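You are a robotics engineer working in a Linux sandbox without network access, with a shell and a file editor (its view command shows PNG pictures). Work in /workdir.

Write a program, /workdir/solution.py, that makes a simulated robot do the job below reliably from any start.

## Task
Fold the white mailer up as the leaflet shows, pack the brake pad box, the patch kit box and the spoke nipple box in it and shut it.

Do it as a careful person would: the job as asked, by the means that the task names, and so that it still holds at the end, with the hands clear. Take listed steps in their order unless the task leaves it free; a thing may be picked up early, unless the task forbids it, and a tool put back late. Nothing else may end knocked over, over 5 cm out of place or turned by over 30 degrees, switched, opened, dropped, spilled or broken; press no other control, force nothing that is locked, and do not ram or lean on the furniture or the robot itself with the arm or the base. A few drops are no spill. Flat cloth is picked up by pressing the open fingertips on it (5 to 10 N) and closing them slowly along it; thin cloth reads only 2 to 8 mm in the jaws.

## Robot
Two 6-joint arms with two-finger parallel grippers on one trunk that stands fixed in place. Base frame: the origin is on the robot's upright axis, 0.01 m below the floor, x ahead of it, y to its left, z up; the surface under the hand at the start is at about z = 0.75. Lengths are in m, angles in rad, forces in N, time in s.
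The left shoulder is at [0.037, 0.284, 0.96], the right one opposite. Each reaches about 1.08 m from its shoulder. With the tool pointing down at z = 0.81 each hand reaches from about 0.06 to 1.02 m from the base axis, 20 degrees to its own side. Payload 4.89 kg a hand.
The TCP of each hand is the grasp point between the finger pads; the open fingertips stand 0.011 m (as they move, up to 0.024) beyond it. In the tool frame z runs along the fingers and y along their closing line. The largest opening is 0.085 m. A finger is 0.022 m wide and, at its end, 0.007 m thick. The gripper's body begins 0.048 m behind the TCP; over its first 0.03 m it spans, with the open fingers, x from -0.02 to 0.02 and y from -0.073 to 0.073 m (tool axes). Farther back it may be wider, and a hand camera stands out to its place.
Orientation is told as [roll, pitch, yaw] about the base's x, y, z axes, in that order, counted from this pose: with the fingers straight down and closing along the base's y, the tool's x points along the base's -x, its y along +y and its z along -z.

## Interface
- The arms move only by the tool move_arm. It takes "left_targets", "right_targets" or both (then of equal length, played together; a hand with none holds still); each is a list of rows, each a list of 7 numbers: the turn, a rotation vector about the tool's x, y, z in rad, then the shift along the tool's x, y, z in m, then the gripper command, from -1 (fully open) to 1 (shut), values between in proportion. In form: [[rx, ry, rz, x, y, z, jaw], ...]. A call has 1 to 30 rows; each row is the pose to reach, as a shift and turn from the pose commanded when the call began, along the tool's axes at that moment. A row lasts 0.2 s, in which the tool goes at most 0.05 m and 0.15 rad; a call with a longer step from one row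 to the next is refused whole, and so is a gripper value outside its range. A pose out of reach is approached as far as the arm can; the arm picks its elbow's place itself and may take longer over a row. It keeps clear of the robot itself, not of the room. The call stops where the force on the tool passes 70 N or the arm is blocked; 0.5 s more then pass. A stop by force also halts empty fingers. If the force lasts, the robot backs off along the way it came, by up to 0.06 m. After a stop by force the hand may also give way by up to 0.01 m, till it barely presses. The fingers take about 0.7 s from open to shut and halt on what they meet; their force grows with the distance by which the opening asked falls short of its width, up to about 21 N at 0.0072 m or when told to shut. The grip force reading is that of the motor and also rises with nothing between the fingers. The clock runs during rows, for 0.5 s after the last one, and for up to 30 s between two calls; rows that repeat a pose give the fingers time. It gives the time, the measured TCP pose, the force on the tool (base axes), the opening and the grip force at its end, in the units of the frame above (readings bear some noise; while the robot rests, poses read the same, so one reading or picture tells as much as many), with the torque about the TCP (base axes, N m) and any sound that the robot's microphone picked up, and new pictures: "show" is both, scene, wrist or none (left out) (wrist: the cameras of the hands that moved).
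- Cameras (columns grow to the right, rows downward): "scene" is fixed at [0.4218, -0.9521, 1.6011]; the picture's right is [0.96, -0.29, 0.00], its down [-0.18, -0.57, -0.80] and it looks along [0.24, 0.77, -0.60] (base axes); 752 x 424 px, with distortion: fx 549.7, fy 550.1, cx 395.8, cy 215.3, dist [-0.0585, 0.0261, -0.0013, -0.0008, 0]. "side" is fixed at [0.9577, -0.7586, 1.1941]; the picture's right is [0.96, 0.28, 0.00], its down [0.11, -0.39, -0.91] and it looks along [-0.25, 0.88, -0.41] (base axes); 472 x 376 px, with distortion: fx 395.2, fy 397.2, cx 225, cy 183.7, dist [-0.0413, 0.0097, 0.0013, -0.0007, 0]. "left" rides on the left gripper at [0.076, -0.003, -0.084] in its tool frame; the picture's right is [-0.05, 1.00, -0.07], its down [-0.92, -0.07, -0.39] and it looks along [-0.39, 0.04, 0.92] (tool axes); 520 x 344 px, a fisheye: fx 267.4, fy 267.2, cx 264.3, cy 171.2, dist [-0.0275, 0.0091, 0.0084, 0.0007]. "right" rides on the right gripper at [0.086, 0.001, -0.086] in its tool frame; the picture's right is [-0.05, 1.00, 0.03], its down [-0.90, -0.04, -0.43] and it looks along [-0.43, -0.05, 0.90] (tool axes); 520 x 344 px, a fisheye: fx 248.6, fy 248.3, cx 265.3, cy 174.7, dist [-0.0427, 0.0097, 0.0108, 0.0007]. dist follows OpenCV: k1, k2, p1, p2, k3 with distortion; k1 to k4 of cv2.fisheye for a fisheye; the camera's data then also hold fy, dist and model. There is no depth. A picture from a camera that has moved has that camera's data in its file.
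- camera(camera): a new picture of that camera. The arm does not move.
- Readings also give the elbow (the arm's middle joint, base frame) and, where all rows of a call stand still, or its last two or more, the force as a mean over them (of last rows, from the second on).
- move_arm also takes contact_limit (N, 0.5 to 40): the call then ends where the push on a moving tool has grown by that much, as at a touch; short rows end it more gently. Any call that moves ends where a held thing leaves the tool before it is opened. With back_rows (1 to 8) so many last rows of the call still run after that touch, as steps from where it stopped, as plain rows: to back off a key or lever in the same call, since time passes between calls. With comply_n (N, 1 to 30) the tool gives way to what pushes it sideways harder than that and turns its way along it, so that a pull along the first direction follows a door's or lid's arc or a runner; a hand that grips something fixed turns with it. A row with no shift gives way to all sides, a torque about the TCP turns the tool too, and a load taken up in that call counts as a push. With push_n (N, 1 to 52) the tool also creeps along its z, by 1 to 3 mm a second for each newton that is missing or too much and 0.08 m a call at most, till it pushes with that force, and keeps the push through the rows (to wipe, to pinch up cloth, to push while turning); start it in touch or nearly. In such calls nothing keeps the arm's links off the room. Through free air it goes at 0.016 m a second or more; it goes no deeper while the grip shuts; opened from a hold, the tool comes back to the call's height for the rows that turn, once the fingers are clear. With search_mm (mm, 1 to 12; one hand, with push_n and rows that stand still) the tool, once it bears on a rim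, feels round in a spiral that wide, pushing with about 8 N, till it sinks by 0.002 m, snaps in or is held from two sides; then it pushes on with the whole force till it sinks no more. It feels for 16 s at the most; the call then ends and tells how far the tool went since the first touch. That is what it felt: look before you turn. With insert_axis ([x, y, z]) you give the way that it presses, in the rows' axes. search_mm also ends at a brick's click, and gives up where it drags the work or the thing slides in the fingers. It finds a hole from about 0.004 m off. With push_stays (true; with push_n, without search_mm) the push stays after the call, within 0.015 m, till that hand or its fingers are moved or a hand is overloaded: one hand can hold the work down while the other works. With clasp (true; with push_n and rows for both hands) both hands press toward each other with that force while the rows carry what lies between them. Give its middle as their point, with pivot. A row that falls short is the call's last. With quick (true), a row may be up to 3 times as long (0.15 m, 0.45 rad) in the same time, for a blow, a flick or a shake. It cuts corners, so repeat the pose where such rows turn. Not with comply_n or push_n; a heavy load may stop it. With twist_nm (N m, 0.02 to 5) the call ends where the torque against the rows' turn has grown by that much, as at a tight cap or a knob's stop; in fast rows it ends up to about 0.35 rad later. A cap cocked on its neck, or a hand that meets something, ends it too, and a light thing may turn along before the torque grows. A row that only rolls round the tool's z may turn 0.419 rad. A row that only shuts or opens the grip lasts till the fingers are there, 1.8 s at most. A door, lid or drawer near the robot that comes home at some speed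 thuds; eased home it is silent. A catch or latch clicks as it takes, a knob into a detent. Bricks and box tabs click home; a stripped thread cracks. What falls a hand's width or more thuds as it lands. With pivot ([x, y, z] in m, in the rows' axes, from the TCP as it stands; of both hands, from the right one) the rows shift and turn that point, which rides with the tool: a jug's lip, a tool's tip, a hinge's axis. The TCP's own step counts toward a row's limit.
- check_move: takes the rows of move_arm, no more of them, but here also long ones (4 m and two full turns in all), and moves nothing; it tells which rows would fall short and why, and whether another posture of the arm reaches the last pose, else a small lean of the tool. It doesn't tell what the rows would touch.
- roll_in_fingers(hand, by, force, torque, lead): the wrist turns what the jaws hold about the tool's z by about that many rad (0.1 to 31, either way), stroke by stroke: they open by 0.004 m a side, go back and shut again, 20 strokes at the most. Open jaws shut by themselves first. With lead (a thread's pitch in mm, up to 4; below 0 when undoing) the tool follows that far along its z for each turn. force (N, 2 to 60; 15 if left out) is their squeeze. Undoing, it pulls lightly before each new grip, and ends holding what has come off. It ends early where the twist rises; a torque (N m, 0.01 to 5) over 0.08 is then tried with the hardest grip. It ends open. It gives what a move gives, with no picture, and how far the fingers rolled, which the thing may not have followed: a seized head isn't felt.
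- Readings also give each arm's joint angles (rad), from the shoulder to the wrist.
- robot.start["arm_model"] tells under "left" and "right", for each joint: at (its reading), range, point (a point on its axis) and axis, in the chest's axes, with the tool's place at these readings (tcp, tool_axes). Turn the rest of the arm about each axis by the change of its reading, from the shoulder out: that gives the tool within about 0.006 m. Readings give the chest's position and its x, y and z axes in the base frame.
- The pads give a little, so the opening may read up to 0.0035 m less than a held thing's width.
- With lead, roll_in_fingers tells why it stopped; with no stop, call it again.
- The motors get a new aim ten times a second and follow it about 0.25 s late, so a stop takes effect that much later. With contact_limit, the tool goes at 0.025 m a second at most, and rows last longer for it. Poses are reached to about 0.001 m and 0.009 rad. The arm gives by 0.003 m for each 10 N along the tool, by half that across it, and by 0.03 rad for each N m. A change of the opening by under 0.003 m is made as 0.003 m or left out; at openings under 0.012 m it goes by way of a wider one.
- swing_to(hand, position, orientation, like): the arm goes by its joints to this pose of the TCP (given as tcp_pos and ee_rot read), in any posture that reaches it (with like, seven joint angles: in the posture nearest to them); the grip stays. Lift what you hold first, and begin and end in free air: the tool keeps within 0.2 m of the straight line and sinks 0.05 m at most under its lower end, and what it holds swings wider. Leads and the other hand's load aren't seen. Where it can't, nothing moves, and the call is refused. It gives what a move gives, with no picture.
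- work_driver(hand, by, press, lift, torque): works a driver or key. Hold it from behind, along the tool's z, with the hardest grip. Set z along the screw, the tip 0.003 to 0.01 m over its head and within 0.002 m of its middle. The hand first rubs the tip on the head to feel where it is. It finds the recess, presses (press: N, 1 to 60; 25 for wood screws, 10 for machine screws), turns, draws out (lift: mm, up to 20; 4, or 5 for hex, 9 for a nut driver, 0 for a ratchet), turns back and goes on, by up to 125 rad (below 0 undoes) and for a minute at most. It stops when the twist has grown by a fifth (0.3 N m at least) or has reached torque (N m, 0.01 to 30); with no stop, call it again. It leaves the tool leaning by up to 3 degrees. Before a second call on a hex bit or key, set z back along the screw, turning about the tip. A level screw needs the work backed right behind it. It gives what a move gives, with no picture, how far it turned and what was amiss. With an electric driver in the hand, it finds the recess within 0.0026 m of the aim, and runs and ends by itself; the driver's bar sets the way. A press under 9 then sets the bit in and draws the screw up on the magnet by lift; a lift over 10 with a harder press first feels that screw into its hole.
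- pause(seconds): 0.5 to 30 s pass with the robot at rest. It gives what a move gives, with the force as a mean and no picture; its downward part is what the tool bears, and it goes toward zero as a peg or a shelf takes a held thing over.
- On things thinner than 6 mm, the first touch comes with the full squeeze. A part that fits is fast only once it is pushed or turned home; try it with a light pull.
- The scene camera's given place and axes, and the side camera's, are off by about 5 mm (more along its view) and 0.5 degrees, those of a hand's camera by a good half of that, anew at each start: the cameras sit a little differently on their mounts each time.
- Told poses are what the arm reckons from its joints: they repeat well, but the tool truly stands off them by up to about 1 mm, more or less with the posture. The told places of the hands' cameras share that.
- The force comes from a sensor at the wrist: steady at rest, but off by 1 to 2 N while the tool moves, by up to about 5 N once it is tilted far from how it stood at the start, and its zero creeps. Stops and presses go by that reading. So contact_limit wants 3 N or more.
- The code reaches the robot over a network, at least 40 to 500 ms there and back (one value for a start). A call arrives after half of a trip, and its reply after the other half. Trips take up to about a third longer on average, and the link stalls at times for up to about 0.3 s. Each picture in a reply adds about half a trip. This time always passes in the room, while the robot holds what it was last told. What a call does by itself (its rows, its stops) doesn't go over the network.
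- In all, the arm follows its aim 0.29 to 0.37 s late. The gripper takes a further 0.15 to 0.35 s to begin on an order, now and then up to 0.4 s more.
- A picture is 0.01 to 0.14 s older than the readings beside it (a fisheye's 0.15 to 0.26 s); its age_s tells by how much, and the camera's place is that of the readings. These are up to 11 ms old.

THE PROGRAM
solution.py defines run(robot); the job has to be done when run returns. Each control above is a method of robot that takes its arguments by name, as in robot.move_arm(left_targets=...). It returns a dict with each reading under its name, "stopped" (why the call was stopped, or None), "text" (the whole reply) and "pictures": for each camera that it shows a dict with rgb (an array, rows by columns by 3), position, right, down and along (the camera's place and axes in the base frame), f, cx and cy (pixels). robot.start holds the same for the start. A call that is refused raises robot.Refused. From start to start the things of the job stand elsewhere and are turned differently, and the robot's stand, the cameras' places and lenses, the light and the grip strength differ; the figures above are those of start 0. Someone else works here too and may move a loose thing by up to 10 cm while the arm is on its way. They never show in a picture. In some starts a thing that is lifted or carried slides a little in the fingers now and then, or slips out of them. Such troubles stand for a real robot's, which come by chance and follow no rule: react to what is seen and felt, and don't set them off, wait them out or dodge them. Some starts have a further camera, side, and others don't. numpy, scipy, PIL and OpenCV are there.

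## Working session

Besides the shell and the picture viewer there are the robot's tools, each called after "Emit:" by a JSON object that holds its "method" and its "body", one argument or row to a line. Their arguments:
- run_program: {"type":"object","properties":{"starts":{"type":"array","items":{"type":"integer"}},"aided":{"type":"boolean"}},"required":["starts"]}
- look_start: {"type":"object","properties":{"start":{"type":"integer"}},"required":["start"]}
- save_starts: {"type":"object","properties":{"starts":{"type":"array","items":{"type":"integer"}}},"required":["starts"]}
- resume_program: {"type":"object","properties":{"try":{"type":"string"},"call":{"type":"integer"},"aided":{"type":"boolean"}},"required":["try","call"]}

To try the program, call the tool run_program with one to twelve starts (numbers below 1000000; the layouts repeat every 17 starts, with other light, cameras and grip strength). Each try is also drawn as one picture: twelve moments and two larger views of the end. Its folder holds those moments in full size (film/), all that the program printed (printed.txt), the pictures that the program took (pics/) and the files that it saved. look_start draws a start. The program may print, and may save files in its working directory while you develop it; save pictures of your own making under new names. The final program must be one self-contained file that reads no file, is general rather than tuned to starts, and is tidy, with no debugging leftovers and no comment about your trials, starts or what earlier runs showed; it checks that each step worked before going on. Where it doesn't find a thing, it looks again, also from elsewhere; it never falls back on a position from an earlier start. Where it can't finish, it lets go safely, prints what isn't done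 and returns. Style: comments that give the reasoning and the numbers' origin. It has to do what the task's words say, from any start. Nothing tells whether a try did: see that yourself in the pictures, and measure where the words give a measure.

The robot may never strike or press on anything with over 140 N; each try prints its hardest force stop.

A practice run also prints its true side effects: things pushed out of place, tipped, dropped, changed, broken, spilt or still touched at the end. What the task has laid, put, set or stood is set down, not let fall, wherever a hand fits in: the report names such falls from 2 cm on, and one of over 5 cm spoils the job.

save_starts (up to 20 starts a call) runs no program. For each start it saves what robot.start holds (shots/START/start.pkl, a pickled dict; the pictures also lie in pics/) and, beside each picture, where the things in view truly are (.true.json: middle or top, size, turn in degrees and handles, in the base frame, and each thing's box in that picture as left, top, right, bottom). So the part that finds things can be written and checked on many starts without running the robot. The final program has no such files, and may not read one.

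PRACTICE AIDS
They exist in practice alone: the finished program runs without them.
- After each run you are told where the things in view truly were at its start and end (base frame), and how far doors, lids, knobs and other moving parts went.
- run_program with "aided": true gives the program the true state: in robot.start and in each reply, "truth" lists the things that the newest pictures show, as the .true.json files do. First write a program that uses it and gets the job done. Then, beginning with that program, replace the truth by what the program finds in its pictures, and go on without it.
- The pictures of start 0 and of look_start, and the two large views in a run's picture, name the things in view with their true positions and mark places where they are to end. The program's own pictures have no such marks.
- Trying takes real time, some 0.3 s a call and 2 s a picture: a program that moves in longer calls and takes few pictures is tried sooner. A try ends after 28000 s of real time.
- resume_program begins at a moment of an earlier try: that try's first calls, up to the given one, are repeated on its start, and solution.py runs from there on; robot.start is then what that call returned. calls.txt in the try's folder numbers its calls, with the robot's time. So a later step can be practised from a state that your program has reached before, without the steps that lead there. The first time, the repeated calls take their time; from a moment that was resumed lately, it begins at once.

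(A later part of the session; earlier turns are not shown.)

```bash
cd /workdir && sed -n 1,420p src/d_job.py
```

```text
# ---------------------------------------------------------------- the job

def insist(what, act, done, tries=5):
    """Acts until the check is met. act is told which try it is, counted from 0."""
    for attempt in range(tries):
        if done():
            return
        act(attempt)
    if not done():
        raise GiveUp(what + " didn't work")


class Bench:
    """What is known of the things on the table, and the moves that all steps share."""

    def __init__(self, robot):
        self.robot, self.arms = robot, Arms(robot)
        self.mounts = {s: np.zeros(6) for s in SIDE}
        self.whites = {}
        # The middle of the region in which the flat blank is looked for.
        self.mailer = {**dict.fromkeys(PANELS, 0.0), "x": 550, "y": 0, "z": 742, "yaw": 0}
        self.cartons, self.sizes = dict.fromkeys(CARTONS), dict.fromkeys(CARTONS)

    def view(self, side):
        picture = self.robot.camera(camera=SIDE[side])["pictures"][SIDE[side]]
        return View(picture, side, self.mounts[side], self.arms.blocks(side))

    def adopt(self, state):
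        self.mailer = state
        # The soft pads first bear on a surface 0.8 mm below where the pictures put it.
        self.arms.origin = vec(state["x"], state["y"], state["z"] - 0.8)
        self.arms.frame = about(UP, state["yaw"])

    def on(self, panel, point, angle=None):
        """Where a point of the flat blank is now, or would be with its panel at this angle."""
        state = {**self.mailer, "x": 0, "y": 0, "z": 0, "yaw": 0}
        if angle is not None:
            state[panel] = angle
        _, axes, origin = mailer_parts(state)[panel]
        return origin + axes @ point

    def aloft(self, point, axes):
        """A pose for looking. It goes by the robot's axes, however the mailer is turned."""
        return self.arms.frame.T @ point, self.arms.frame.T @ axes, 85

    def park(self, s, *way):
        """Out of the other hand's way, with the whole mailer in view."""
        self.arms.go(s, [*way, self.aloft(vec(-40, s * 200, 190), tool(s, out=25, spin=60))], within=40)

    def look(self, s, expected=None):
        """Measures the mailer from the hand's parking place.

        expected: {panel: (least, likely, greatest angle)} for the folds just worked.
        """
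        expected = expected or {}
        state = {**self.mailer, **{name: angles[1] for name, angles in expected.items()}}
        ranges = {name: angles[::2] for name, angles in expected.items()}
        self.park(s)
        views = [self.view(s)]
        fit = track_mailer(views, state, ranges)
        if fit is None:
            self.arms.go(s, [self.aloft(vec(-40, s * 150, 260), tool(s, out=10, spin=30))], within=40)
            fit = track_mailer(views + [self.view(s)], state, ranges)
            self.park(s)
        if fit is None:
            raise GiveUp("the mailer can't be made out")
        self.adopt(fit)

    def find_blank(self):
        """Finds the flat blank, and uses it as a chart to calibrate both hand cameras."""
        for x in (None, 400, 550):
            if x:
                self.adopt({**self.mailer, "x": 550, "y": 0, "yaw": 0})
                for s in SIDE:
                    self.mounts[s][:] = 0
                    self.arms.go(s, [(vec(x - 550, s * 170, 330), tool(s), 85)], within=40)
            views = [self.view(s) for s in SIDE]
            state = search(views, mailer_parts, self.mailer, 260, 10, span(-60, 60, 3.3))
            if self.calibrate(views, state) and self.calibrate(self.circle(), self.mailer):
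                return
        raise GiveUp("the mailer can't be found")

    def circle(self):
        """Views from ways far apart, which tell a camera's error from the blank's place."""
        views = []
        for s in SIDE:
            self.park(s)
        for s in SIDE:
            for y, spin in ((50, 110), (20, -45)):
                self.arms.go(s, [(vec(20, s * y, 140), tool(s, spin=spin), 85)], within=40)
                views.append(self.view(s))
            self.park(s)
            views.append(self.view(s))
        return views

    def calibrate(self, views, state):
        """Fits the blank and the cameras' mounts together; tells whether all views agree."""
        state = refine(views, mailer_parts, state, dict(x=20, y=20, z=15, yaw=5),
                       widths=(6, 4, 2.5, 1.5, 1, 1), calibrate=True)
        parts = mailer_parts(state)
        results = [match([view], parts) for view in views]
        if quality(views, parts) < 0.3 or any(total < 0.25 * count - 10 for total, count in results):
            return False
        self.adopt(state)
        spots = np.array(list(product(span(-40, 200, 20), span(-70, 70, 20), [3])))
        for view in views:
            cells = view.cell(view.project(spots @ self.arms.frame.T + self.arms.origin))
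            self.whites[view.hand] = np.median(view.rgb[cells], axis=0) + 1
        return True

    def local(self, carton):
        """A carton's x, y and turn in the mailer's frame; the turn between -90 and 90."""
        x, y, _ = self.arms.frame.T @ (vec(carton["x"], carton["y"], 0) - self.arms.origin)
        return x, y, (carton["yaw"] - self.mailer["yaw"] + 90) % 180 - 90

    def inside(self, carton):
        x, y, _ = self.local(carton)
        return abs(x) < 56 and abs(y) < 90

    def level(self, point):
        """The height of what a carton at this point lies on: the mailer's floor or the table."""
        inside = point is not None and self.inside(dict(x=point[0], y=point[1], yaw=0))
        return self.mailer["z"] + 3 * inside

    def spot(self, s, names, view=None):
        """Looks for cartons from where the hand is; tells whether all of them were seen."""
        view = view or self.view(s)
        for name in names:
            self.cartons[name] = find_carton(view, self.whites[s], name, self.level,
                                             self.cartons[name], self.sizes[name])
        return all(self.cartons[name] for name in names)

    def survey(self, names):
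        """Looks over the table from one place after another until these cartons are found."""
        places = list(product(((20, 290), (-20, 40), (150, 290), (-90, 290), (20, 420)), SIDE))
        while missing := [name for name in names if not self.cartons[name]]:
            if not places:
                raise GiveUp("the " + " and the ".join(missing) + " can't be found")
            (x, y), s = places.pop(0)
            pose = self.aloft(vec(x, s * y, 260), tool(s))
            if self.arms.reaches(s, [pose]):
                self.arms.go(s, [self.arms.pose(s, 70 * UP), pose], within=40)
                self.spot(s, missing)
                self.park(s, self.aloft(vec(-40, s * 200, 260), tool(s)))

    def handy(self, poses, first):
        """The side whose arm reaches all of poses(side), the first one by preference."""
        return next((s for s in (first, -first) if self.arms.reaches(s, poses(s))), first)

    def pin(self, s, pose, force):
        """Holds the mailer down with the fingertips, from a pose just over it."""
        self.arms.go(s, [(pose[0] + 60 * UP, *pose[1:])], within=5)
        self.arms.go(s, [pose], step=20, within=5)
        self.arms.press(s, force)

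    def hold_front(self, s):
        """Pinches the front wall, leaning outward to leave the room over the box free."""
        tip, axes = vec(-57, s * 22, 38), tool(s, out=35, spin=90)
        if np.linalg.norm(self.arms.tip(s) - tip) < 5:
            return
        self.arms.go(s, [backed((tip, axes, 40), 90)], within=5)
        self.arms.go(s, [(tip, axes, 40)])
        self.arms.grip(s, 0)
        # Card that is clamped between a hard pinch and the table chatters, so lift it a little.
        self.arms.move(s, [(tip + vec(0.7, 0, 1.5), axes, 0)], hold=1)

    def hold_side(self, s):
        """Two fingertips on a side wall's outer edge hold the box and leave the lid its way."""
        self.pin(s, (vec(0, s * 96, 72), tool(s, out=30, spin=90), 75), 14)

    def let_go(self, s, gap=None):
        if gap:
            self.arms.grip(s, gap)
        lifted = self.arms.pose(s, 12 * UP)
        self.arms.go(s, [lifted, backed(lifted, 45)], step=20, within=40)


class Folder(Bench):
    """Steps 2 to 5 of the leaflet: walls, ears, side walls and their rolled inner walls.

    A crease keeps a bit over half of the angle that it was bent by, so each fold that has to
    stand by itself is bent far past square.
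    """

    def lift_edge(self, s, crease, out, radius, pad, push, force, shrink):
        """Raises a flat panel, under which no finger fits, by friction on its cut edge.

        A pad pushes the edge toward the crease and follows the edge's arc up to square.
        crease: a point of it; out: from there to the edge; push: the way the pad pushes;
        pad: (touching point from the tip, tool axes, gap); shrink: what the panel bows by.
        """
        arms, (offset, axes, gap) = self.arms, pad
        start = crease + radius * out - offset - 5 * push
        # Coming from over the panel, the finger nudges aside a carton that lies in its place.
        arms.go(s, [(start - 20 * out + 70 * UP, axes, gap)], within=40)
        arms.go(s, [(start + reach * out + 10 * UP, axes, gap) for reach in (-20, -20, -5, 6, 6, 0)], step=20)
        zero = arms.force(s)
        # The fingertip has to ride on the table, or it slips over the 3 mm edge.
        if arms.feel(s, [(start - 1.5 * UP, axes, gap)], step=3, limit=3) and arms.tip(s)[2] > 8:
            return arms.go(s, [arms.pose(s, 70 * UP)], within=40)
        for _ in range(4):
            load = (arms.force(s) - zero)[2]
            if load > 1.5:
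                break
            arms.move(s, [arms.pose(s, 0.35 * (load - 3) * UP)], hold=2)
        if arms.tip(s)[2] < -2:         # beyond the table's edge, so go by the pictures
            arms.go(s, [(start + 0.7 * UP, axes, gap)], within=0.6)
        low = arms.tip(s)[2]

        def bear_on():
            for _ in range(6):
                felt = arms.force(s) - zero
                missing = force + felt @ push + 0.4 * max(felt[2], 0)    # less the table's friction
                if missing < 1:
                    break
                arms.move(s, [arms.pose(s, min(3, 0.3 + missing / 2.5) * push)], hold=2)

        if arms.move(s, [arms.pose(s, 6 * push)], step=1, hold=2):      # a stop frees the holder too
            return arms.go(s, [arms.pose(s, 70 * UP + 10 * out)], within=40)
        bear_on()
        # Leaving the table upsets the push, so it is set once more 2 mm up.
        arms.move(s, [arms.pose(s, (2 + 0.5 * max((arms.force(s) - zero)[2], 0)) * UP)], step=1, hold=2)
        if (zero - arms.force(s)) @ push > force / 4:
            bear_on()
        first = np.degrees((arms.tip(s)[2] - low) / radius)
        spoke = radius - 0.4 * force                                 # arms give 0.4 mm per N
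        centre = arms.pose(s)[0] - spoke * (out * cos(first) + UP * sin(first))

        def arc(angle):
            return centre + (spoke - shrink * min(1, angle / 30)) * (out * cos(angle) + UP * sin(angle)), axes, gap

        arms.move(s, [arc(first + (90 - first) * k * k) for k in span(0.04, 1, 0.04)], hold=2)
        arms.move(s, [arc(a) for a in span(85, 50, 7)])              # ease it back
        away = 15 * (out * cos(50) + UP * sin(50))
        arms.go(s, [arms.pose(s, away), arms.pose(s, away + 35 * UP)], step=15, within=40)

    @staticmethod
    def wing_pad(s):
        """The far pad of the open jaws, set square to the rear edge of the lid's wing."""
        axes = about(UP, s * 10) @ tool(s, near=-2.5, spin=90)
        return 42.5 * s * axes[:, 1], axes, 85

    def lift_back(self, s, attempt):
        """The back wall comes up with the lid, which is lifted by its wing."""
        self.pin(-s, (vec(-20, s * 25, 9), tool(-s, out=30, spin=90), 0), 30)
        self.lift_edge(s, vec(56.3, s * 103, 0), X, 162.5, self.wing_pad(s),
                       vec(-cos(19), -s * sin(19), 0), 6.5 + attempt, -0.5)
        self.let_go(-s)
        self.look(s, {"back": (0, 35, 50), "lid": (-10, 1, 25)})

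    def behind_front(self, s, angle):
        """The side of the shut fingers on the front wall's outside, 13 mm past its edge."""
        point = self.on("front", vec(-108, s * 45, -1.5), angle) - 11 * X
        return point + (angle < 90) * 13 * vec(-cos(angle), 0, sin(angle) - 1), tool(s), 0

    def lift_front(self, s):
        """The front wall is too short a lever for friction. So one hand tips the blank back by
        its lid, and presses it flat again with the other hand in the way of the front edge."""
        arms, back = self.arms, self.mailer["back"]

        def over(reach, angle):         # on the lid or on the floor, as they turn about the back crease
            tip = vec(56.3 + reach * cos(angle), s * 30, 9 + abs(reach) * sin(angle))
            return tip, tool(-s, out=30, near=12 * (reach > 0), spin=90), 0

        tipping = [over(90, a) for a in span(back + 12, 6, 2)]
        arms.go(-s, [backed(tipping[0], 60), tipping[0]], within=3)
        arms.move(-s, tipping, hold=2)
        raising = [self.behind_front(s, a) for a in span(back + 18, 90, 5)]
        tip, axes, gap = raising[0]
        arms.go(s, [(tip + vec(-25, s * 25, 150), axes, gap)], within=40)
        arms.go(s, [(tip + vec(x, 0, 20), axes, gap) for x in (-25, -25, 0)], step=20)
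        # The edge slides down by nearly a pad's length, so halfway the finger follows it.
        arms.move(-s, tipping[::-2] + [over(-46, a) for a in (70, *span(back + 8, 11, 2))])
        arms.move(s, raising[:1], step=5)
        arms.move(-s, [over(-46, a) for a in span(11, 0, 2)])
        arms.press(-s, 25)
        arms.move(s, raising, hold=2)
        arms.move(s, [self.behind_front(s, a) for a in span(85, 35, 7)])
        arms.go(s, [arms.pose(s, 70 * UP)], within=40)
        self.let_go(-s)
        self.look(s, {"front": (0, 43, 60), "back": (10, back, 45)})

    def overbend_back(self, s):
        """Bends the back wall forward to 155 degrees, with the upright lid as a connecting rod."""
        arms, axes = self.arms, tool(s, spin=90)

        def behind(angle):      # the far pad behind the wing's rear edge, 163 mm from the floor
            edge = vec(56.3 + 163 * cos(angle) + 1.5 * sin(angle), s * 110, 163 * sin(angle))
            return edge - vec(42.5, 0, 13.5 + 1.5 * cos(angle)), axes, 85

        def rod(wall, lid=90, gap=0):
            tip = vec(56.3 + 65.1 * cos(wall) + 70 * cos(lid), s * 110,
                      1.5 + 65.1 * sin(wall) + 70 * sin(lid))
            return tip, tool(s, near=lid - 90, spin=90), gap

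        first = self.mailer["back"] + 0.6 * self.mailer["lid"] - 7
        arms.go(s, [backed(behind(first), 110), behind(first)], within=3)
        arms.move(s, [behind(a) for a in span(first, 90, 5)])
        arms.move(s, [arms.pose(s, -12 * UP), (rod(90)[0] - 8 * X, axes, 22)], step=6, hold=1)
        arms.move(s, [rod(90)], step=3, hold=3)
        arms.move(s, [rod(a) for a in (*span(95, 135, 5), *span(137, 155, 2))])
        arms.wait(12)           # the crease creeps while it is held
        # The lid was bent backward meanwhile: a nod forward leaves it leaning just off the box.
        arms.move(s, [rod(a) for a in span(150, 90, 7)] + [rod(90, 100)], hold=2)
        arms.move(s, [rod(90, 85)] + [rod(90, 85, gap) for gap in span(0, 60, 8)], hold=2)
        arms.go(s, [arms.pose(s, 50 * UP), arms.pose(s, vec(-60, s * 50, 55))], within=40)
        self.look(s, {"back": (60, 86, 100), "lid": (-30, -7, 15)})

    def overbend_front(self, s):
        """Pushes the front wall over until its ears meet the side walls, and holds it there."""
        behind = partial(self.behind_front, s)
        first = max(self.mailer["front"] - 18, 18)
        start = (behind(first)[0] - 3 * X, tool(s), 0)
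        self.arms.go(s, [backed(start, 90), start], within=3)
        self.arms.move(s, [behind(a) for a in (*span(first, 135, 7.5), *span(138, 150, 3))])
        self.arms.wait(15)
        self.arms.go(s, [behind(a) for a in span(140, 60, 10)] + [backed(behind(60), 70)], within=40)
        self.look(s, {"front": (40, 85, 100)})

    def raise_walls(self):
        def rear_poses(s):
            offset, axes, gap = self.wing_pad(s)
            return [(vec(228, s * 105, z) - offset, axes, gap) for z in (70, 0)]

        m = self.mailer
        s = self.handy(rear_poses, LEFT if m["y"] + 175 * sin(m["yaw"]) > 0 else RIGHT)
        insist("lifting the back wall", lambda attempt: self.lift_back(s, attempt),
               lambda: self.mailer["back"] > 24)
        insist("lifting the front wall", lambda _: self.lift_front(s), lambda: self.mailer["front"] > 25)
        # The holder moves out to a side wall, for the two walls now sweep over the floor.
        self.pin(-s, (vec(0, -s * 190, 7), tool(-s, out=15, spin=90), 85), 25)
        insist("raising the back wall", lambda _: self.overbend_back(s), lambda: self.mailer["back"] > 76)
        insist("raising the front wall", lambda _: self.overbend_front(s), lambda: self.mailer["front"] > 72)
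        self.let_go(-s)
        self.park(-s)

    def square_up(self):
        """Slides the mailer, clear of the cartons, to where the hands can lean out on both
        sides of it: square to the robot and 520 mm or more ahead of it. It goes back by
        140 mm at most, which is still well inside where its lid lay."""
        self.survey(list(CARTONS))
        points = np.vstack([edges_of(carton_parts(carton))[0] for carton in self.cartons.values()])
        now = vec(self.mailer["x"], self.mailer["y"], self.mailer["yaw"])

        def cost(path):
            rooms = [(np.abs((points - vec(x, y, 0)) @ about(UP, yaw))[:, :2] - (58, 230)).max(1).min()
                     for x, y, yaw in path]
            x, y, yaw = path[-1]
            return abs(x - 520) + 0.3 * abs(y) + 4 * abs(yaw) + 2 * sum(max(20 - room, 0) for room in rooms)

        # The powers let the sideways shift and the turn come before or after the shift back.
        path = min(([now + k ** vec(1, *powers) * change for k in span(0.1, 1, 0.1)]
                    for change in product(span(0, 140, 20), span(-80, 80, 20), span(0, -now[2], 8))
                    for powers in product((0.4, 2), repeat=2)), key=cost)
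        self.arms.go(LEFT, [self.arms.pose(LEFT, 80 * UP)], within=40)
        self.hold_front(RIGHT)
        hold, places = self.arms.pose(RIGHT), []
        for x, y, yaw in path:
            self.adopt({**self.mailer, "x": x, "y": y, "yaw": yaw})
            places.append(self.arms.to_base(*hold))
        self.arms.move(RIGHT, [self.arms.to_mailer(*place) for place in places], step=8, hold=1)

    def fold_ear(self, s, end, attempt):
        """Sweeps an ear inward with the side of the shut fingers, 38 mm from its crease."""
        name = f"{SIDE[s]} {END[end]} ear"

        def behind(angle):
            tip = self.on(name, vec(74.3 if end == BACK else -91.3, s * 128, -12.5), angle) - 1.5 * UP
            # Under the lid's wing the hand leans out, and swings round to the front as it goes.
            share = np.clip((angle - 25) / 125, 0, 1)
            return tip, tool(s, 40 - 20 * share, 0, 90, 90 * share) if end == BACK else tool(s), 0

        if end == BACK:
            start = (behind(0)[0] + 25 * X, *behind(0)[1:])
            self.arms.go(s, [backed(start, 130), start], within=3)
        else:
            self.arms.go(s, [backed(behind(-20), 70), behind(-20)], within=3)
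        self.arms.move(s, [behind(a) for a in span(-10, 160 + 4 * attempt, 10)], hold=10)
        self.arms.move(s, [behind(a) for a in span(150, 60, 10)])
        self.arms.go(s, [backed(behind(60), 85)], within=40)
        self.look(s, {**self.leaning(), name: (0, 87, 110)})

    def leaning(self):
        """How the back wall and the lid may stand after a push."""
        return {"back": (62, self.mailer["back"], 95), "lid": (-25, self.mailer["lid"], 20)}

    def fold_ears(self, s):
        for end in END:
            name = f"{SIDE[s]} {END[end]} ear"
            insist("folding the " + name, lambda attempt: self.fold_ear(s, end, attempt),
                   lambda: self.mailer[name] > 74)

    def side_angles(self, s, outer, top, inner):
        return {f"{SIDE[s]} outer": outer, f"{SIDE[s]} top": top, f"{SIDE[s]} inner": inner}

    def lift_side(self, s):
        def lift(attempt):
            self.lift_edge(s, vec(0, s * 93.4, 0), s * Y, 134.4, (-11 * s * Y, tool(s, spin=90), 0),
                           -s * Y, 5 + attempt, 1.5)
            self.look(s, self.side_angles(s, (0, 36, 57), (0, 7, 30), (0, 1, 9)))

        insist(f"lifting the {SIDE[s]} wall", lift, lambda: self.mailer[f"{SIDE[s]} outer"] > 20)

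    def erect_back(self, s):
        """Pushes the back wall upright by the lid's wing: a leaning wall lifts its ears, and
        the side walls can't roll over them."""
        def behind(x, z):
            return vec(x - 42.5, s * 110, z), tool(s, spin=90), 85

        def push(attempt):
            x, _, z = self.on("lid", vec(215, 0, 0))       # level with the wing's upper edge
            self.arms.go(s, [behind(x + 22, 200), behind(x + 22, min(z - 14, 140))], within=5)
            self.arms.move(s, [behind(48 - 5 * attempt, 140)], step=10, hold=5 + 20 * attempt)
            self.arms.move(s, [behind(95, 140)], step=5)
            self.arms.go(s, [behind(95, 200)], within=40)
            self.mailer["back"] = 85
            self.look(s, self.leaning())

        insist("setting the back wall upright", push, lambda: self.mailer["back"] > 83.5)
```

```bash
cd /workdir && sed -n 420,830p src/d_job.py
```

```text
    def roll_side(self, s):
        """Stands a side wall up and rolls its inner wall over the ears, between open jaws."""
        arms, gap = self.arms, 52

        def inner_finger_at(y, z):      # its back pushes the wall's outer face
            return vec(-3, s * (y + 7 + gap / 2), z), tool(s), gap

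        def raising(angle):
            return inner_finger_at(94.9 + 138 * cos(angle), 134 * sin(angle) - 13.5)

        def tipping(angle):             # 47 mm up the inner wall; two creases share the bend
            return inner_finger_at(93.4 - 6.9 * sin(angle / 2) - 47 * sin(angle) + 1.5 * cos(angle),
                                   66.4 + 6.9 * cos(angle / 2) + 47 * cos(angle) + 1.5 * sin(angle))

        def astride(z, gap):            # the outer finger runs just clear of the wall's top
            lean = min(6, 0.35 * (gap - 10))
            return vec(-3, s * (94 - 0.4 * gap + (68 - z) * sin(lean)), z), tool(s, out=-lean), gap

        def cradling(angle):            # astride a wall that leans outward
            hinge, axes = vec(0, s * 93.4, 1.5), tool(s, out=90 - angle)
            return hinge + axes @ tool(s).T @ (astride(60, gap)[0] - hinge), axes, gap

        outer, top, inner = (self.mailer[name] for name in self.side_angles(s, 0, 0, 0))
        if top + inner < 45:
            path = [raising(a) for a in span(outer - 6, 90, 5)] + [tipping(a) for a in span(0, 90, 7.5)]
        else:                           # it has sprung back, and is bent over already
            path = [cradling(a) for a in span(outer - 5, 90, 5)]
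        arms.go(s, [backed(path[0], 110), path[0]], within=3)
        arms.move(s, path, hold=2)
        # The jaws sink astride the wall and close on the way. They lean inward, so that the
        # inner finger lifts the wall as it comes: its tabs would jam on the floor otherwise.
        for _ in range(3):
            if not arms.feel(s, [astride(*p) for p in ((60, 52), (35, 51), (22, 46), (13, 38))], 4, 18):
                arms.move(s, [astride(15 - 0.05 * g, g) for g in span(38, 10, 1.5)], hold=2)
                arms.grip(s, 0)
            if rolled := arms.gap(s) < 13:
                arms.grip(s, 30)
                break
            # Up before open, so that the wall's edge can't wedge itself against a pad.
            arms.move(s, [astride(z, g) for z, g in ((22, 30), (35, 42)) if z > arms.tip(s)[2]]
                      + [astride(60, 52)], step=4)
        arms.go(s, [arms.pose(s, 80 * UP)], within=5)
        return rolled

    def seat_side(self, s):
        """Presses on the wall's top until the tabs click into the floor's slots."""
        arms = self.arms
        arms.go(s, [(vec(-3, s * 87, 80), tool(s), 0)] * 4)
        for z in (59, 55, 51):          # about 20, 30 and 40 N
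            arms.move(s, [(vec(-3, s * 87, z), tool(s), 0)], step=2, hold=3)
            if arms.heard.count("click") >= 2:
                break
        arms.go(s, [arms.pose(s, 50 * UP)], within=40)

    def latched(self, s):
        outer, top, inner = (self.mailer[name] for name in self.side_angles(s, 0, 0, 0))
        return outer > 85 and top + inner > 165

    def close_side(self, s):
        def roll(_):
            self.erect_back(s)
            self.arms.heard = ""
            if self.roll_side(s):
                self.seat_side(s)
            if "click" in self.arms.heard:
                angles = self.side_angles(s, (75, 90, 93), (87, 90, 93), (87, 90, 93))
            else:
                angles = self.side_angles(s, (30, 52, 93), (0, 40, 93), (0, 55, 99))
            self.look(s, {**angles, **self.leaning()})

        insist(f"rolling the {SIDE[s]} wall in", roll, lambda: self.latched(s))

    def fold_tray(self):
        """While one hand works on its own side, the other one holds the front wall."""
        self.raise_walls()
        self.square_up()
        for s, steps in ((LEFT, [self.fold_ears]), (RIGHT, [self.fold_ears, self.lift_side]),
                         (LEFT, [self.lift_side, self.close_side]), (RIGHT, [self.close_side])):
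            self.hold_front(-s)
            self.look(s, {"front": (84, 90, 96), **self.leaning()})
            for step in steps:
                step(s)
            self.let_go(-s, 35)
            self.look(-s, {"front": (70, 88, 96), **self.leaning()})


class Packer(Bench):
    """Sets the cartons side by side on the floor, lengthwise from front to back."""

    def outline(self, parts):
        return (edges_of(parts)[0] - self.arms.origin) @ self.arms.frame

    def obstacles(self, name):
        others = [carton_parts(carton) for other, carton in self.cartons.items() if carton and other != name]
        return np.vstack([self.outline(parts) for parts in (mailer_parts(self.mailer), *others)])

    def inspect(self, s, names):
        """Looks straight down into the tray, so that the walls hide none of the floor."""
        self.arms.go(s, [(vec(0, 0, 150), tool(s), 85)], within=40)
        view = self.view(s)
        self.adopt(track_mailer([view], self.mailer, {}) or self.mailer)
        return self.spot(s, names, view)

    def grasp_pose(self, s, name):
        """A pose astride the carton's width that is in reach and has room, or None.

        The wrist leans 8 degrees toward the camera, which later keeps it off the open lid.
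        """
        carton = self.cartons[name]
        x, y, turn = self.local(carton)
        obstacles = self.obstacles(name)
        swing = (s * turn + 120) % 180 - 120        # camera to the front or to the outside
        for extra, near in product((0, -180 * np.sign(swing)), (8, 0)):
            pose = vec(x, y, 5.5), tool(s, near=near, swing=swing + extra), carton["width"] + 14
            way = [(pose[0] + height * UP, *pose[1:]) for height in span(95, 0, 20)]
            if not any(touches(step, obstacles) for step in way) and self.arms.reaches(s, way):
                return pose
        return None

    def squeeze(self, s, width):
        """Closes on a carton with 2 to 5 N, which carries its weight of 1 N several times over.

        Jaws that are asked for 1 mm less than its width drive on hard enough to crush it.
        So they creep up on it, by way of a wider opening since they make no step under 3 mm.
        """
        for gap in span(width + 2.25, width - 3.5, 0.25):
            self.arms.move(s, [self.arms.pose(s, gap=gap + 4.5)] * 3 + [self.arms.pose(s, gap=gap)], hold=2)
            if self.arms.reading[SIDE[s] + "_grip_force"] >= 2.2:
                return True
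        return False

    def pick(self, s, name):
        """Takes hold of a carton, looking again from close by since it may have been moved."""
        arms = self.arms
        for height, drift in ((95, np.inf), (28, 20), (0, 6)):
            pose = self.grasp_pose(s, name)
            if pose is None or np.linalg.norm((pose[0] - arms.tip(s))[:2]) > drift:
                return False
            if height:
                arms.go(s, [(pose[0] + height * UP, *pose[1:])], within=height / 15)
                if not self.spot(s, [name]):
                    return False
        arms.feel(s, [pose])
        size = {key: self.cartons[name][key] for key in ("length", "width")}
        held = arms.tip(s)[2] < 10 and self.squeeze(s, size["width"])
        self.sizes[name] = size if held else None
        return held

    def place(self, s, name, side, room):
        """Carries the held carton in over the side wall and sets it down by touch.

        side: LEFT, RIGHT or 0 for the middle; room: how far from the middle its inner edge
        is to lie. The hand is too wide to stand near a wall, so there it leans 20 degrees
        toward the middle and sets the carton on that edge.
        """
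        arms, width = self.arms, self.cartons[name]["width"]
        tip, axes, gap = arms.pose(s)
        square = tool(s, near=np.degrees(np.arccos(min(1, -axes[2, 2]))))
        path = [(tip + 30 * UP, axes, gap)]
        if tip[0] > 0:                              # round the lid's wing
            path += [(vec(tip[0], s * max(s * tip[1], 255), 35), axes, gap),
                     (vec(0, s * 255, 35), square, gap)]
        lean = about(X, 20 * side)
        goal = vec(3, side * room, 3) + lean @ vec(0, side * width / 2, tip[2])
        path += [(vec(0, s * 160, 90), square, gap), (vec(3, 0, 90), square, gap)]
        if arms.move(s, path, step=25, hold=1, laden=True):
            arms.feel(s, [arms.pose(s, (tip - arms.tip(s)) * UP)])
            return
        arms.anchor(s)
        arms.move(s, [(goal + 80 * UP, lean @ square, gap)])
        arms.feel(s, [(goal - 1.5 * UP, lean @ square, gap)], limit=3.5)
        if arms.tip(s)[2] > goal[2] + 22:           # caught on a wall: back to the table for a new hold
            arms.move(s, [(goal + 80 * UP, lean @ square, gap)] + path[::-1], step=25)
            arms.feel(s, [(tip, axes, gap)])

    def release(self, s):
        """Opens the jaws just enough to come free, and rises."""
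        arms = self.arms
        arms.grip(s, min(arms.pose(s)[2] + 7, 85))
        rise = max(98 - arms.pose(s)[0][2], 0) * UP
        arms.go(s, [arms.pose(s, 0.2 * rise), arms.pose(s, rise)], step=15, within=40)

    def shove(self, s, name, goal):
        """Slides a carton to an x and y, with the shut fingers pressing lightly on its top."""
        arms, carton, axes = self.arms, self.cartons[name], tool(s, near=8)
        x, y, _ = self.local(carton)
        top = vec(x, y - 6 * np.sign(y), carton["z"] + carton["height"] - self.mailer["z"])
        arms.go(s, [(top + 110 * UP, axes, 0)] * 4 + [(top + 8 * UP, axes, 0)])
        arms.feel(s, [(top - 5 * UP, axes, 0)], step=1, limit=3.5)
        arms.move(s, [arms.pose(s, vec(goal[0] - x, goal[1] - y, 0))], step=3, hold=1)
        arms.go(s, [arms.pose(s, 90 * UP), arms.pose(s, 110 * UP, 85)], within=40)

    def clearing(self, s, name):
        """A place near a carton that leaves the fingers more room."""
        place, obstacles = vec(*self.local(self.cartons[name])[:2]), self.obstacles(name)[:, :2]
        return max((place + 40 * vec(cos(angle), sin(angle)) for angle in range(0, 360, 20)),
                   key=lambda p: min(np.linalg.norm(obstacles - p, axis=1).min(), 90)
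                   - 0.2 * np.linalg.norm(p - (0, s * 250)))

    def fetch(self, name, side, room):
        """Brings one carton into the tray, whatever happens to it on the way."""
        s = None
        for _ in range(9):
            self.survey([name])
            carton = self.cartons[name]
            nearer = LEFT if self.local(carton)[1] > 0 else RIGHT
            if s and (s != nearer or self.inside(carton)):
                self.park(s)
            if self.inside(carton):
                return
            s = nearer
            if self.grasp_pose(s, name) is None:
                self.shove(s, name, self.clearing(s, name))
            else:
                if self.pick(s, name):
                    self.place(s, name, side, room)
                self.release(s)
            over_tray = np.abs(self.arms.tip(s)[:2]).max() < 90
            if not (self.inspect if over_tray else self.spot)(s, [name]):
                self.park(s)
        raise GiveUp(f"packing the {name} didn't work")

    def in_the_way(self, carton, side, room):
        """Whether a carton lies where the flap, a wing or the last carton has to come down."""
        x, y, _ = self.outline(carton_parts(carton)).T
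        return x.min() < -49 or np.abs(y).max() > 79.5 or (side and (side * y).min() < room - 4)

    def pack(self):
        # The outer two leave room for the last carton and a finger on either side of it.
        room = list(self.cartons.values())[-1]["width"] / 2 + 11.5
        for name, side in zip(CARTONS, (LEFT, RIGHT, 0)):
            self.fetch(name, side, room)
            s = side or RIGHT
            for _ in range(2):
                carton = self.cartons[name]
                if carton and self.in_the_way(carton, side, room):
                    self.hold_side(-s)
                    self.shove(s, name, (3, side * (room - 1 + carton["width"] / 2)))
                    self.let_go(-s)
                    self.park(-s)
                    self.inspect(s, [name])
                    self.park(s)


class Shutter(Bench):
    """Steps 6 and 7 of the leaflet: wings and flap bent, lid shut with the flap inside."""

    @staticmethod
    def on_lid(opening, point):
        """A point given from the lid's hinge, x out of its top and z along it, with the lid
        open by this angle."""
        return vec(56.8, 0, 66.6) + about(Y, opening - 90) @ point

    def opening(self):
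        return 180 - self.mailer["back"] - self.mailer["lid"]

    def flap_grip(self, s, opening, angle, gap=0):
        tip = self.on_lid(opening, vec(0, s * 25, 109.5) + about(Y, -angle) @ (15 * UP))
        return tip, about(Y, opening - 90 - angle) @ tool(s, out=30, spin=90), gap

    def bend_flap(self, s):
        """Bends the flap by 120 degrees only: its spring against the front wall is all that
        keeps the lid shut. The lid tips back meanwhile to keep the wrist off the table."""
        arms, opening = self.arms, self.opening()
        start = self.flap_grip(s, opening, self.mailer["flap"], 40)
        arms.go(s, [arms.pose(s, 90 * UP), backed(start, 75)], within=5)
        arms.go(s, [start])
        arms.grip(s, 0)
        arms.move(s, [self.flap_grip(s, opening + (128 - opening) * a / 120, a)
                      for a in span(self.mailer["flap"], 120, 7)], hold=3)
        arms.move(s, [self.flap_grip(s, 128 - 38 * k, 120 - 54 * k) for k in span(0, 1, 0.12)])
        arms.grip(s, 30)
        arms.go(s, [backed(arms.pose(s), 65)], within=40)
        self.look(s, {"lid": (-30, -8, 10), "flap": (0, 63, 90)})

    def bend_wing(self, s, attempt):
        """Turns a wing inward by its tip, then folds it onto the lid between the jaws."""
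        arms, name = self.arms, SIDE[s] + " wing"
        lid = about(Y, self.opening() - 90)
        crease = self.on_lid(self.opening(), vec(0, s * 82.1, 48))
        out, inward, axes, gap = s * Y, -lid[:, 0], lid @ tool(s, out=62, spin=90), 42

        def way(angle):
            return out * cos(angle) + inward * sin(angle)

        def pinching(angle, gap=0):
            return crease + 15 * way(angle), about(np.cross(out, inward), angle) @ axes, gap

        def pushing(angle):             # the back of the front finger on the wing's outside
            return crease + 42 * way(angle) - 1.5 * way(angle + 90) - (gap / 2 + 7) * inward + 5 * out, axes, gap

        def astride(depth, gap):        # the rear finger stays on the lid's outside
            return crease - depth * out + (gap / 2 - 3) * inward, axes, gap

        arms.go(s, [(vec(40, s * 220, 200), tool(s, out=50, spin=90), 40)], within=40)
        if self.mailer[name] < 30:
            arms.go(s, [backed(pinching(0, 40), 75), pinching(0, 40)])
            arms.grip(s, 0)
            arms.move(s, [pinching(a) for a in span(0, 85, 7)], hold=2)
            arms.move(s, [pinching(a) for a in span(85, 48, 7)])
            arms.grip(s, 30)
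            arms.go(s, [backed(pinching(48, 30), 65)], within=40)
        arms.go(s, [backed(pushing(20), 30), pushing(25)])
        arms.move(s, [pushing(a) for a in span(30, 95, 7)])
        # A last gap of 15 mm bends it by 163 degrees, from which it springs back to square.
        arms.move(s, [astride(*p) for p in ((15, 40), (28, 36), (36, 26), (38, 15 - 3.5 * attempt))],
                  step=5, hold=4)
        # The jaws open wider than the wing is long, or it wedges between them like a barb.
        arms.move(s, [astride(38, 72)], step=4, hold=1)
        arms.go(s, [backed(arms.pose(s), 90)], step=10, within=40)
        self.look(s, {"lid": (-30, self.mailer["lid"], 10), name: (0, 91, 108)})

    def pressing(self, s, opening, setback, near=-6, gap=62):
        """Open jaws with the rear fingertip on the lid, this far back from its front edge."""
        point = self.on_lid(opening, vec(1.5, s * 25, 109.5 - setback))
        return point - gap / 2 * vec(cos(near), 0, sin(near)), tool(s, near=near, spin=90), gap

    def close_lid(self, s):
        """Forks the corner of lid and flap with open jaws. The rear finger lowers the lid, and
        the front one tucks the flap under, so that its tip clears the front wall."""
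        arms, gap = self.arms, 52

        def pressing(opening, setback, near=0, gap=gap):
            return self.pressing(s, opening, setback, near, gap)

        def forking(opening, angle):    # the front finger 28 mm down the flap
            across, _, along = about(Y, -angle) @ vec(1.5, 0, 28) - 1.5 * X
            slant = np.degrees(np.arcsin(-across / gap))
            return pressing(opening, gap * cos(slant) - along, slant - opening)

        opening = self.opening()
        start = pressing(opening + 5, 13, gap=85)
        arms.go(s, [arms.pose(s, 70 * UP), backed(start, 90), start])
        arms.move(s, [pressing(a, np.interp(a, (38, 85), (26, 13)), np.interp(a, (38, 70), (-9, 0)), 85)
                      for a in span(opening, 38, 5)])
        arms.move(s, [pressing(38, 26, -9, g) for g in span(85, gap, 5)], hold=1)
        # The tip passes the wall with the lid 31 degrees open, if bent by more than 106.
        arms.move(s, [forking(38, a) for a in span(self.mailer["flap"], 116, 4)])
        arms.move(s, [forking(a, np.interp(a, (19, 26), (108, 116))) for a in span(38, 19, 2)])
        # The rear finger stays at its spot, for a sliding one would drag the box along.
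        arms.move(s, [pressing(19, 50.6, near, 59 - near / 2) for near in span(14, -6, 4)])
        self.press_lid(s, 19, 50.6, 8)

    def press_lid(self, s, opening, setback, force):
        self.arms.feel(s, [self.pressing(s, a, setback) for a in span(opening, -6, 1.5)], limit=force)
        self.arms.wait(5)
        self.arms.go(s, [self.arms.pose(s, 12 * UP)], step=2, within=40)
        self.arms.go(s, [self.arms.pose(s, 70 * UP)], step=15, within=40)

    def shut_lid(self, s, attempt):
        self.hold_side(-s)
        opening = self.opening()
        if opening > 30:
            self.close_lid(s)
        else:                           # the flap is inside already
            start = self.pressing(s, opening + 8, 12)
            self.arms.go(s, [backed(start, 70), start])
            self.press_lid(s, opening + 8, 12, 8 + 4 * attempt)
        self.let_go(-s)
        self.park(-s)
        self.look(s, {"lid": (0, 90, 93), "flap": (45, 88, 110)})

    def shut(self):
        def flap_poses(s):
            return [backed(self.flap_grip(s, 100, 0), 75), self.flap_grip(s, 128, 120),
                    backed(self.flap_grip(s, 90, 66), 65)]

        first = self.handy(flap_poses, LEFT)
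        for s in (first, -first):
            self.hold_front(-s)
            self.look(s, {"lid": (-30, self.mailer["lid"], 15)})
            insist("bending the flap", lambda _: self.bend_flap(s), lambda: self.mailer["flap"] > 45)
            insist(f"bending the {SIDE[s]} wing", lambda attempt: self.bend_wing(s, attempt),
                   lambda: self.mailer[SIDE[s] + " wing"] > 83)
            self.let_go(-s, 35)
            self.look(-s)
        s = self.handy(lambda s: [(vec(45, s * 25, 250), tool(s, spin=90), 85)], LEFT)
        insist("shutting the lid", lambda attempt: self.shut_lid(s, attempt), lambda: self.opening() < 3)


class Job(Folder, Packer, Shutter):
    def withdraw(self):
        """Lets go of everything and raises both hands."""
        for s in SIDE:
            self.arms.anchor(s)
            self.arms.grip(s, min(self.arms.gap(s) + 15, 85))
            self.arms.feel(s, [backed(self.arms.pose(s), 100)], limit=20)


def run(robot):
    job = Job(robot)
    steps = [("finding the mailer", job.find_blank), ("folding it", job.fold_tray),
             ("packing it", job.pack), ("shutting it", job.shut)]
    for index, (_, step) in enumerate(steps):
        try:
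            step()
        except (GiveUp, robot.Refused) as reason:
            print(f"Stopped, because {reason}. Not done:", ", ".join(name for name, _ in steps[index:]))
            job.withdraw()
            return
    print("The mailer is folded, packed and shut.")
```

```bash
cd /workdir && cat src/c_arms.py && cat harness.py
```

```text
# ---------------------------------------------------------------- moving

class GiveUp(Exception):
    """The job can't be carried on."""


def tool(side, out=0, near=0, spin=0, swing=0):
    """The tool's axes. With no angles it points down and closes along y, camera in front.

    spin rolls the camera toward the hand's own side (at 90 the jaws close along x), out
    leans the wrist to that side, near leans it to the front, swing turns all that about z.
    """
    return (about(UP, side * swing) @ about(Y, -near) @ about(X, -side * out)
            @ about(UP, -side * spin) @ np.diag([-1.0, 1, -1]))


def tip_length(gap):
    """How far the fingertips stand beyond the TCP: they swing on links of 57 mm."""
    return np.sqrt(57.15 ** 2 - (gap / 2 - 5) ** 2) - 32.9


def hand_boxes(gap):
    """Boxes round a hand, as two opposite corners in the tool's axes from the fingertips.
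    The last two are its camera and its wrist."""
    # Half the size along x; y from and to; the height over the tips from and to.
    finger = [(12, gap / 2 - 1, gap / 2 + 9, 0, 40), (15, gap / 2 - 1, gap / 2 + 20, 38, 50),
              (20, gap / 3, gap / 2 + 30, 48, 66), (21, 0, 66 + gap / 10, 66, 100)]
    boxes = [((-x, f * y0, -z0), (x, f * y1, -z1)) for x, y0, y1, z0, z1 in finger for f in (1, -1)]
    return np.array(boxes + [((-56, -45, -100), (105, 45, -150)), ((-60, -60, -150), (60, 60, -330))])


def touches(pose, points):
    """Whether a hand at this pose would touch any of the points."""
    tip, axes, gap = pose
    local = (points - tip) @ axes
    return any(((local > box.min(0)) & (local < box.max(0))).all(1).any() for box in hand_boxes(gap))


def backed(pose, distance):
    """A pose drawn back along the fingers."""
    tip, axes, gap = pose
    return tip - distance * axes[:, 2], axes, gap


class Arms:
    """Both arms. A pose is (point between the fingertips, tool axes, gap of the jaws),
    given in the mailer's frame."""

    def __init__(self, robot):
        self.robot, self.reading = robot, robot.start
        self.origin, self.frame = np.zeros(3), np.eye(3)
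        self.heard = ""
        self.aims = {s: self.read(s) for s in SIDE}     # TCP, axes and gap, in the base frame

    def read(self, side):
        name = SIDE[side]
        axes = Rotation.from_euler("xyz", self.reading[name + "_ee_rot"]).as_matrix() @ tool(side)
        return 1000 * np.array(self.reading[name + "_tcp_pos"]), axes, self.gap(side)

    def gap(self, side):
        return 1000 * self.reading[SIDE[side] + "_finger_gap"]

    def force(self, side):
        return self.frame.T @ self.reading[SIDE[side] + "_contact_force"]

    def to_mailer(self, tcp, axes, gap):
        tip = tcp + tip_length(gap) * axes[:, 2]
        return self.frame.T @ (tip - self.origin), self.frame.T @ axes, gap

    def to_base(self, tip, axes, gap):
        axes = self.frame @ axes
        return self.origin + self.frame @ tip - tip_length(gap) * axes[:, 2], axes, gap

    def tip(self, side):
        return self.to_mailer(*self.read(side))[0]

    def pose(self, side, shift=0, gap=None):
        """The pose last asked for, shifted or with another gap."""
        tip, axes, old_gap = self.to_mailer(*self.aims[side])
        return tip + shift, axes, old_gap if gap is None else gap

    def anchor(self, *sides):
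        """Rows are relative, so reckoning on from the measured pose takes out the arm's error."""
        for side in sides:
            self.aims[side] = (*self.read(side)[:2], self.aims[side][2])

    def rows(self, side, poses, step):
        """A path cut into rows of at most step mm and 7.5 degrees, inside a row's limits."""
        rows, (tip, axes, gap) = [], self.pose(side)
        for next_tip, next_axes, next_gap in poses:
            turn = Rotation.from_matrix(axes.T @ next_axes).as_rotvec(degrees=True)
            count = max(np.linalg.norm(next_tip - tip) / step, np.linalg.norm(turn) / 7.5, 1)
            for k in np.linspace(0, 1, int(np.ceil(count)) + 1)[1:]:
                rows.append(self.to_base(tip + k * (next_tip - tip), axes @ about(turn, k),
                                         gap + k * (next_gap - gap)))
            tip, axes, gap = next_tip, next_axes, next_gap
        return rows

    def targets(self, side, rows):
        """Rows as the robot takes them: turns and shifts from the pose last asked for."""
        start, start_axes, _ = self.aims[side]
        table = [[*Rotation.from_matrix(start_axes.T @ axes).as_rotvec(),
                  *start_axes.T @ (tcp - start) / 1000, np.clip(1 - gap / 42.5, -1, 1)]
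                 for tcp, axes, gap in rows]
        return {SIDE[side] + "_targets": np.array(table).tolist()}

    def reaches(self, side, poses):
        rows = [self.to_base(*pose) for pose in poses]
        return "fall short" not in self.robot.check_move(**self.targets(side, rows))["text"]

    def move(self, side, poses, step=40, hold=0, laden=False, **options):
        """Follows a path, then holds still for some rows. Gives why it stopped, or None."""
        rows = self.rows(side, poses, step)
        rows += rows[-1:] * hold
        while rows:
            batch = rows[:30]
            self.reading = self.robot.move_arm(**self.targets(side, batch), **options)
            self.heard += str(self.reading.get("heard") or "")
            stopped = self.reading["stopped"]
            row = re.search(r"stopped in row (\d+)", self.reading["text"])
            done = min(int(row[1]), len(batch)) if row else len(batch)
            self.aims[side] = batch[done - 1]
            if stopped:
                self.anchor(*SIDE)
            elif "push_n" in options or self.shortfall(side) > 12:
                self.anchor(side)
            if stopped and (laden or "left the tool" not in self.reading["text"]):
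                return stopped
            rows = rows[done:]
            if stopped and rows:    # card that springs off a finger reads as a lost load: go on
                rows = self.rows(side, [self.to_mailer(*rows[0])], step) + rows[1:]
        return None

    def shortfall(self, side):
        """How far the tool is from its aim, beyond the 0.5 mm per N that arm and pads give."""
        distance = np.linalg.norm(self.read(side)[0] - self.aims[side][0])
        return distance - 0.5 * np.linalg.norm(self.force(side))

    def go(self, side, poses, step=40, within=1.5):
        """Moves through free air, and makes sure of having arrived."""
        for _ in range(3):
            if self.move(side, poses, step, hold=1):
                raise GiveUp(f"the {SIDE[side]} arm met something on its way")
            self.anchor(side)
            miss, poses = np.linalg.norm(self.pose(side)[0] - poses[-1][0]), poses[-1:]
            if miss < within:
                return
        if miss > within + 8:
            raise GiveUp(f"the {SIDE[side]} arm doesn't reach")

    def feel(self, side, poses, step=5, limit=4):
        """Moves slowly, and tells whether a touch ended the move."""
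        return bool(self.move(side, poses, step, contact_limit=limit))

    def grip(self, side, gap):
        self.move(side, [self.pose(side, gap=gap)], hold=3)

    def press(self, side, force):
        """Presses straight down, and goes on pressing while the other hand works."""
        down = (self.aims[side][1].T @ -UP).tolist()
        self.move(side, [self.pose(side)], hold=4, push_n=force, push_stays=True, insert_axis=down)

    def wait(self, seconds):
        self.reading = self.robot.pause(seconds=seconds)

    def blocks(self, viewer):
        """Blocks round the parts of the hands that a hand's camera can see, as point clouds."""
        clouds = []
        for side in SIDE:
            tcp, axes, gap = self.read(side)
            for box in hand_boxes(gap)[:-2 if side == viewer else None]:
                grid = np.array(list(product(*np.linspace(*box, 3).T)))
                clouds.append(tcp + (grid + tip_length(gap) * UP) @ axes.T)
        return clouds



# ======== development harness
import pickle,builtins,sys,time as _time
np.set_printoptions(precision=1,suppress=True,linewidth=200)
_log=open('log.txt','w')
def log(*a): builtins.print(*a,file=_log,flush=True)
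LONG={'front':'front wall','back':'back wall','lid':'lid','flap':'tuck flap'}
for _h in SIDE.values(): LONG.update({_h+' front ear':_h+' front ear',_h+' back ear':_h+' back ear',_h+' wing':_h+' lid wing',_h+' outer':_h+' outer wall',_h+' top':_h+' wall top',_h+' inner':_h+' inner wall'})
def sh(k): return {'front':'F','back':'B','lid':'Lid','flap':'T'}.get(k) or ''.join(w[0] for w in k.split()[:-1])+k.split()[-1][0].upper()
FLAT={**{k:0. for k in PANELS},'x':550.,'y':0.,'z':741.,'yaw':0.}
#TRUESTATE
class Spy:
    def __init__(o,r): o.r=r; o.start=r.start; o.Refused=r.Refused; o.n=OFFSET; o.T={}; o.old={}; o.pics=[]; o.states={}; o.upd(r.start)
    def upd(o,r):
        o.seen=[t['name'] for t in r.get('truth') or []]; o.T.update({t['name']:t for t in r.get('truth') or []})
    def __getattr__(o,k):
        def f(**kw):
            j=o.job; o.states[o.n]=pickle.dumps((j.mailer,j.mounts,j.whites,j.cartons,j.arms.aims,j.sizes))
            r=getattr(o.r,k)(**kw); o.n+=1
            if k!='check_move': o.upd(r)
            return r
        return f
    def changes(o):
        a=o.job.arms; d={sh(k):round(o.T['white mailer '+v]['now']) for k,v in LONG.items() if 'white mailer '+v in o.seen}
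        out=[f'{k}={v}' for k,v in d.items() if abs(o.old.get(k,0)-v)>1]; o.old.update({k:v for k,v in d.items() if abs(o.old.get(k,0)-v)>1})
        for k in('white mailer',*CARTONS):
            if k in o.seen:
                t=o.T[k]; v=vec(*np.array(t['centre'])*1000,t['yaw'],t['tilt'])
                if k in o.old and np.abs(v-o.old[k]).max()>1.5: out.append(f"{k[:5]}={np.round(a.frame.T@(v[:3]-a.origin)).astype(int)}{(v[3]-o.job.mailer['yaw']+90*(k!='white mailer'))%180-90:.0f}/{v[4]:.0f}"); o.old[k]=v
                o.old.setdefault(k,v)
        return ' '.join(out)
def where():
    f=sys._getframe(2)
    while f.f_code.co_name in('go','feel','grip','press','_move','look','spot','view','_look'): f=f.f_back
    return f'{f.f_code.co_name}:{f.f_lineno}'
_m=Arms.move
def _move(a,s,*p,**k):
    r=_m(a,s,*p,**k)
    log(f"[{SPY.n}|{a.reading['time']:.0f}] {where()} {SIDE[s][0]}{a.tip(s)} F{a.force(s)} g{a.gap(s):.1f}/{a.reading[SIDE[s]+'_grip_force']:.0f}",SPY.changes(),a.reading.get('heard') or '',('TOUCH' if 'changed by as much' in a.reading['text'] else 'STOP '+a.reading['text'][a.reading['text'].find('stopped'):].split('\n')[0][:130]) if r else '')
    return r
Arms.move=_move
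_v=Bench.view
def _view(j,s):
    v=_v(j,s); v.index=len(SPY.pics); SPY.pics.append(dict(n=SPY.n,tag=where(),hand=s,pic=v.picture,blocks=j.arms.blocks(s),truth=dict(SPY.T),seen=SPY.seen,mount=j.mounts[s],white=j.whites.get(s),mailer=dict(j.mailer))); return v
Bench.view=_view
_t=track_mailer
def track_mailer(views,state,ranges,*more):
    t0=_time.time(); fit=_t(views,state,ranges,*more); SPY.pics[-1].update(prior=state,ranges=ranges,fit=fit,views=[v.index for v in views])
    msg=f"  LOOK {SPY.n} {where()} {_time.time()-t0:.0f}s "+(f"q{quality(views,mailer_parts(fit)):.2f} "+' '.join(f'{sh(k)}={fit[k]:.0f}' for k in ranges)+f" d{vec(*[fit[k]-state[k] for k in('x','y','yaw')])}" if fit else 'NONE')
    if SPY.seen:
        tr=truestate(SPY.T,state['z'],fit or state,SPY.seen); SPY.pics[-1]['true']=tr
        if fit: msg+=f" ERR{vec(*[fit[k]-tr[k] for k in('x','y','yaw')])} "+' '.join(f'{sh(k)}:{fit[k]:.0f}/{tr[k]:.0f}' for k in LONG if abs(fit[k]-tr[k])>2.5)
        if USE_TRUTH and (not fit or np.hypot(fit['x']-tr['x'],fit['y']-tr['y'])>4 or abs(fit['yaw']-tr['yaw'])>2 or any(abs(fit[k]-tr[k])>10 for k in ranges)): fit=tr; msg+=' VISIONFAIL'
    log(msg); return fit
_c=find_carton
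def find_carton(view,white,name,level,*more):
    fit=_c(view,white,name,level,*more); K=('x','y','yaw','length','width'); j=SPY.job
    msg=f"  SPOT {SPY.n} {name[:5]} "+(f"{vec(*j.local(fit),fit['length'],fit['width'])}" if fit else 'NONE')
    if name in SPY.seen:
        t=SPY.T[name]; c=np.array(t['centre'])*1000; tr=dict(x=c[0],y=c[1],z=level(c),yaw=t['yaw'],length=t['size'][0]*1000,width=t['size'][1]*1000,height=16)
        if fit: e=vec(*[fit[k]-tr[k] for k in K]); e[2]=(e[2]+90)%180-90; msg+=f' ERR{e}'
        else: msg+=f' true {vec(*j.local(tr))}'
        if fit and np.abs(e).max()>5: msg+=' VISIONOFF'
    elif fit: msg+=' NOTSEEN'
    log(msg); return fit
_J=Job.__init__
def _init(j,r):
    _J(j,r); r.job=j
    if RESUME:
        m,j.mounts,j.whites,j.cartons,j.arms.aims,*z=pickle.loads(RESUME); j.adopt(m); j.sizes=(z or [j.sizes])[0]
Job.__init__=_init
_run=run
def run(robot):
    global SPY
    SPY=Spy(robot)
    try: main(SPY)
    except GiveUp as e: print('GIVEUP',e)
    finally: pickle.dump(SPY.pics,open('pics.pkl','wb')); pickle.dump(SPY.states,open('states.pkl','wb'))
def main(robot): _run(robot)
```

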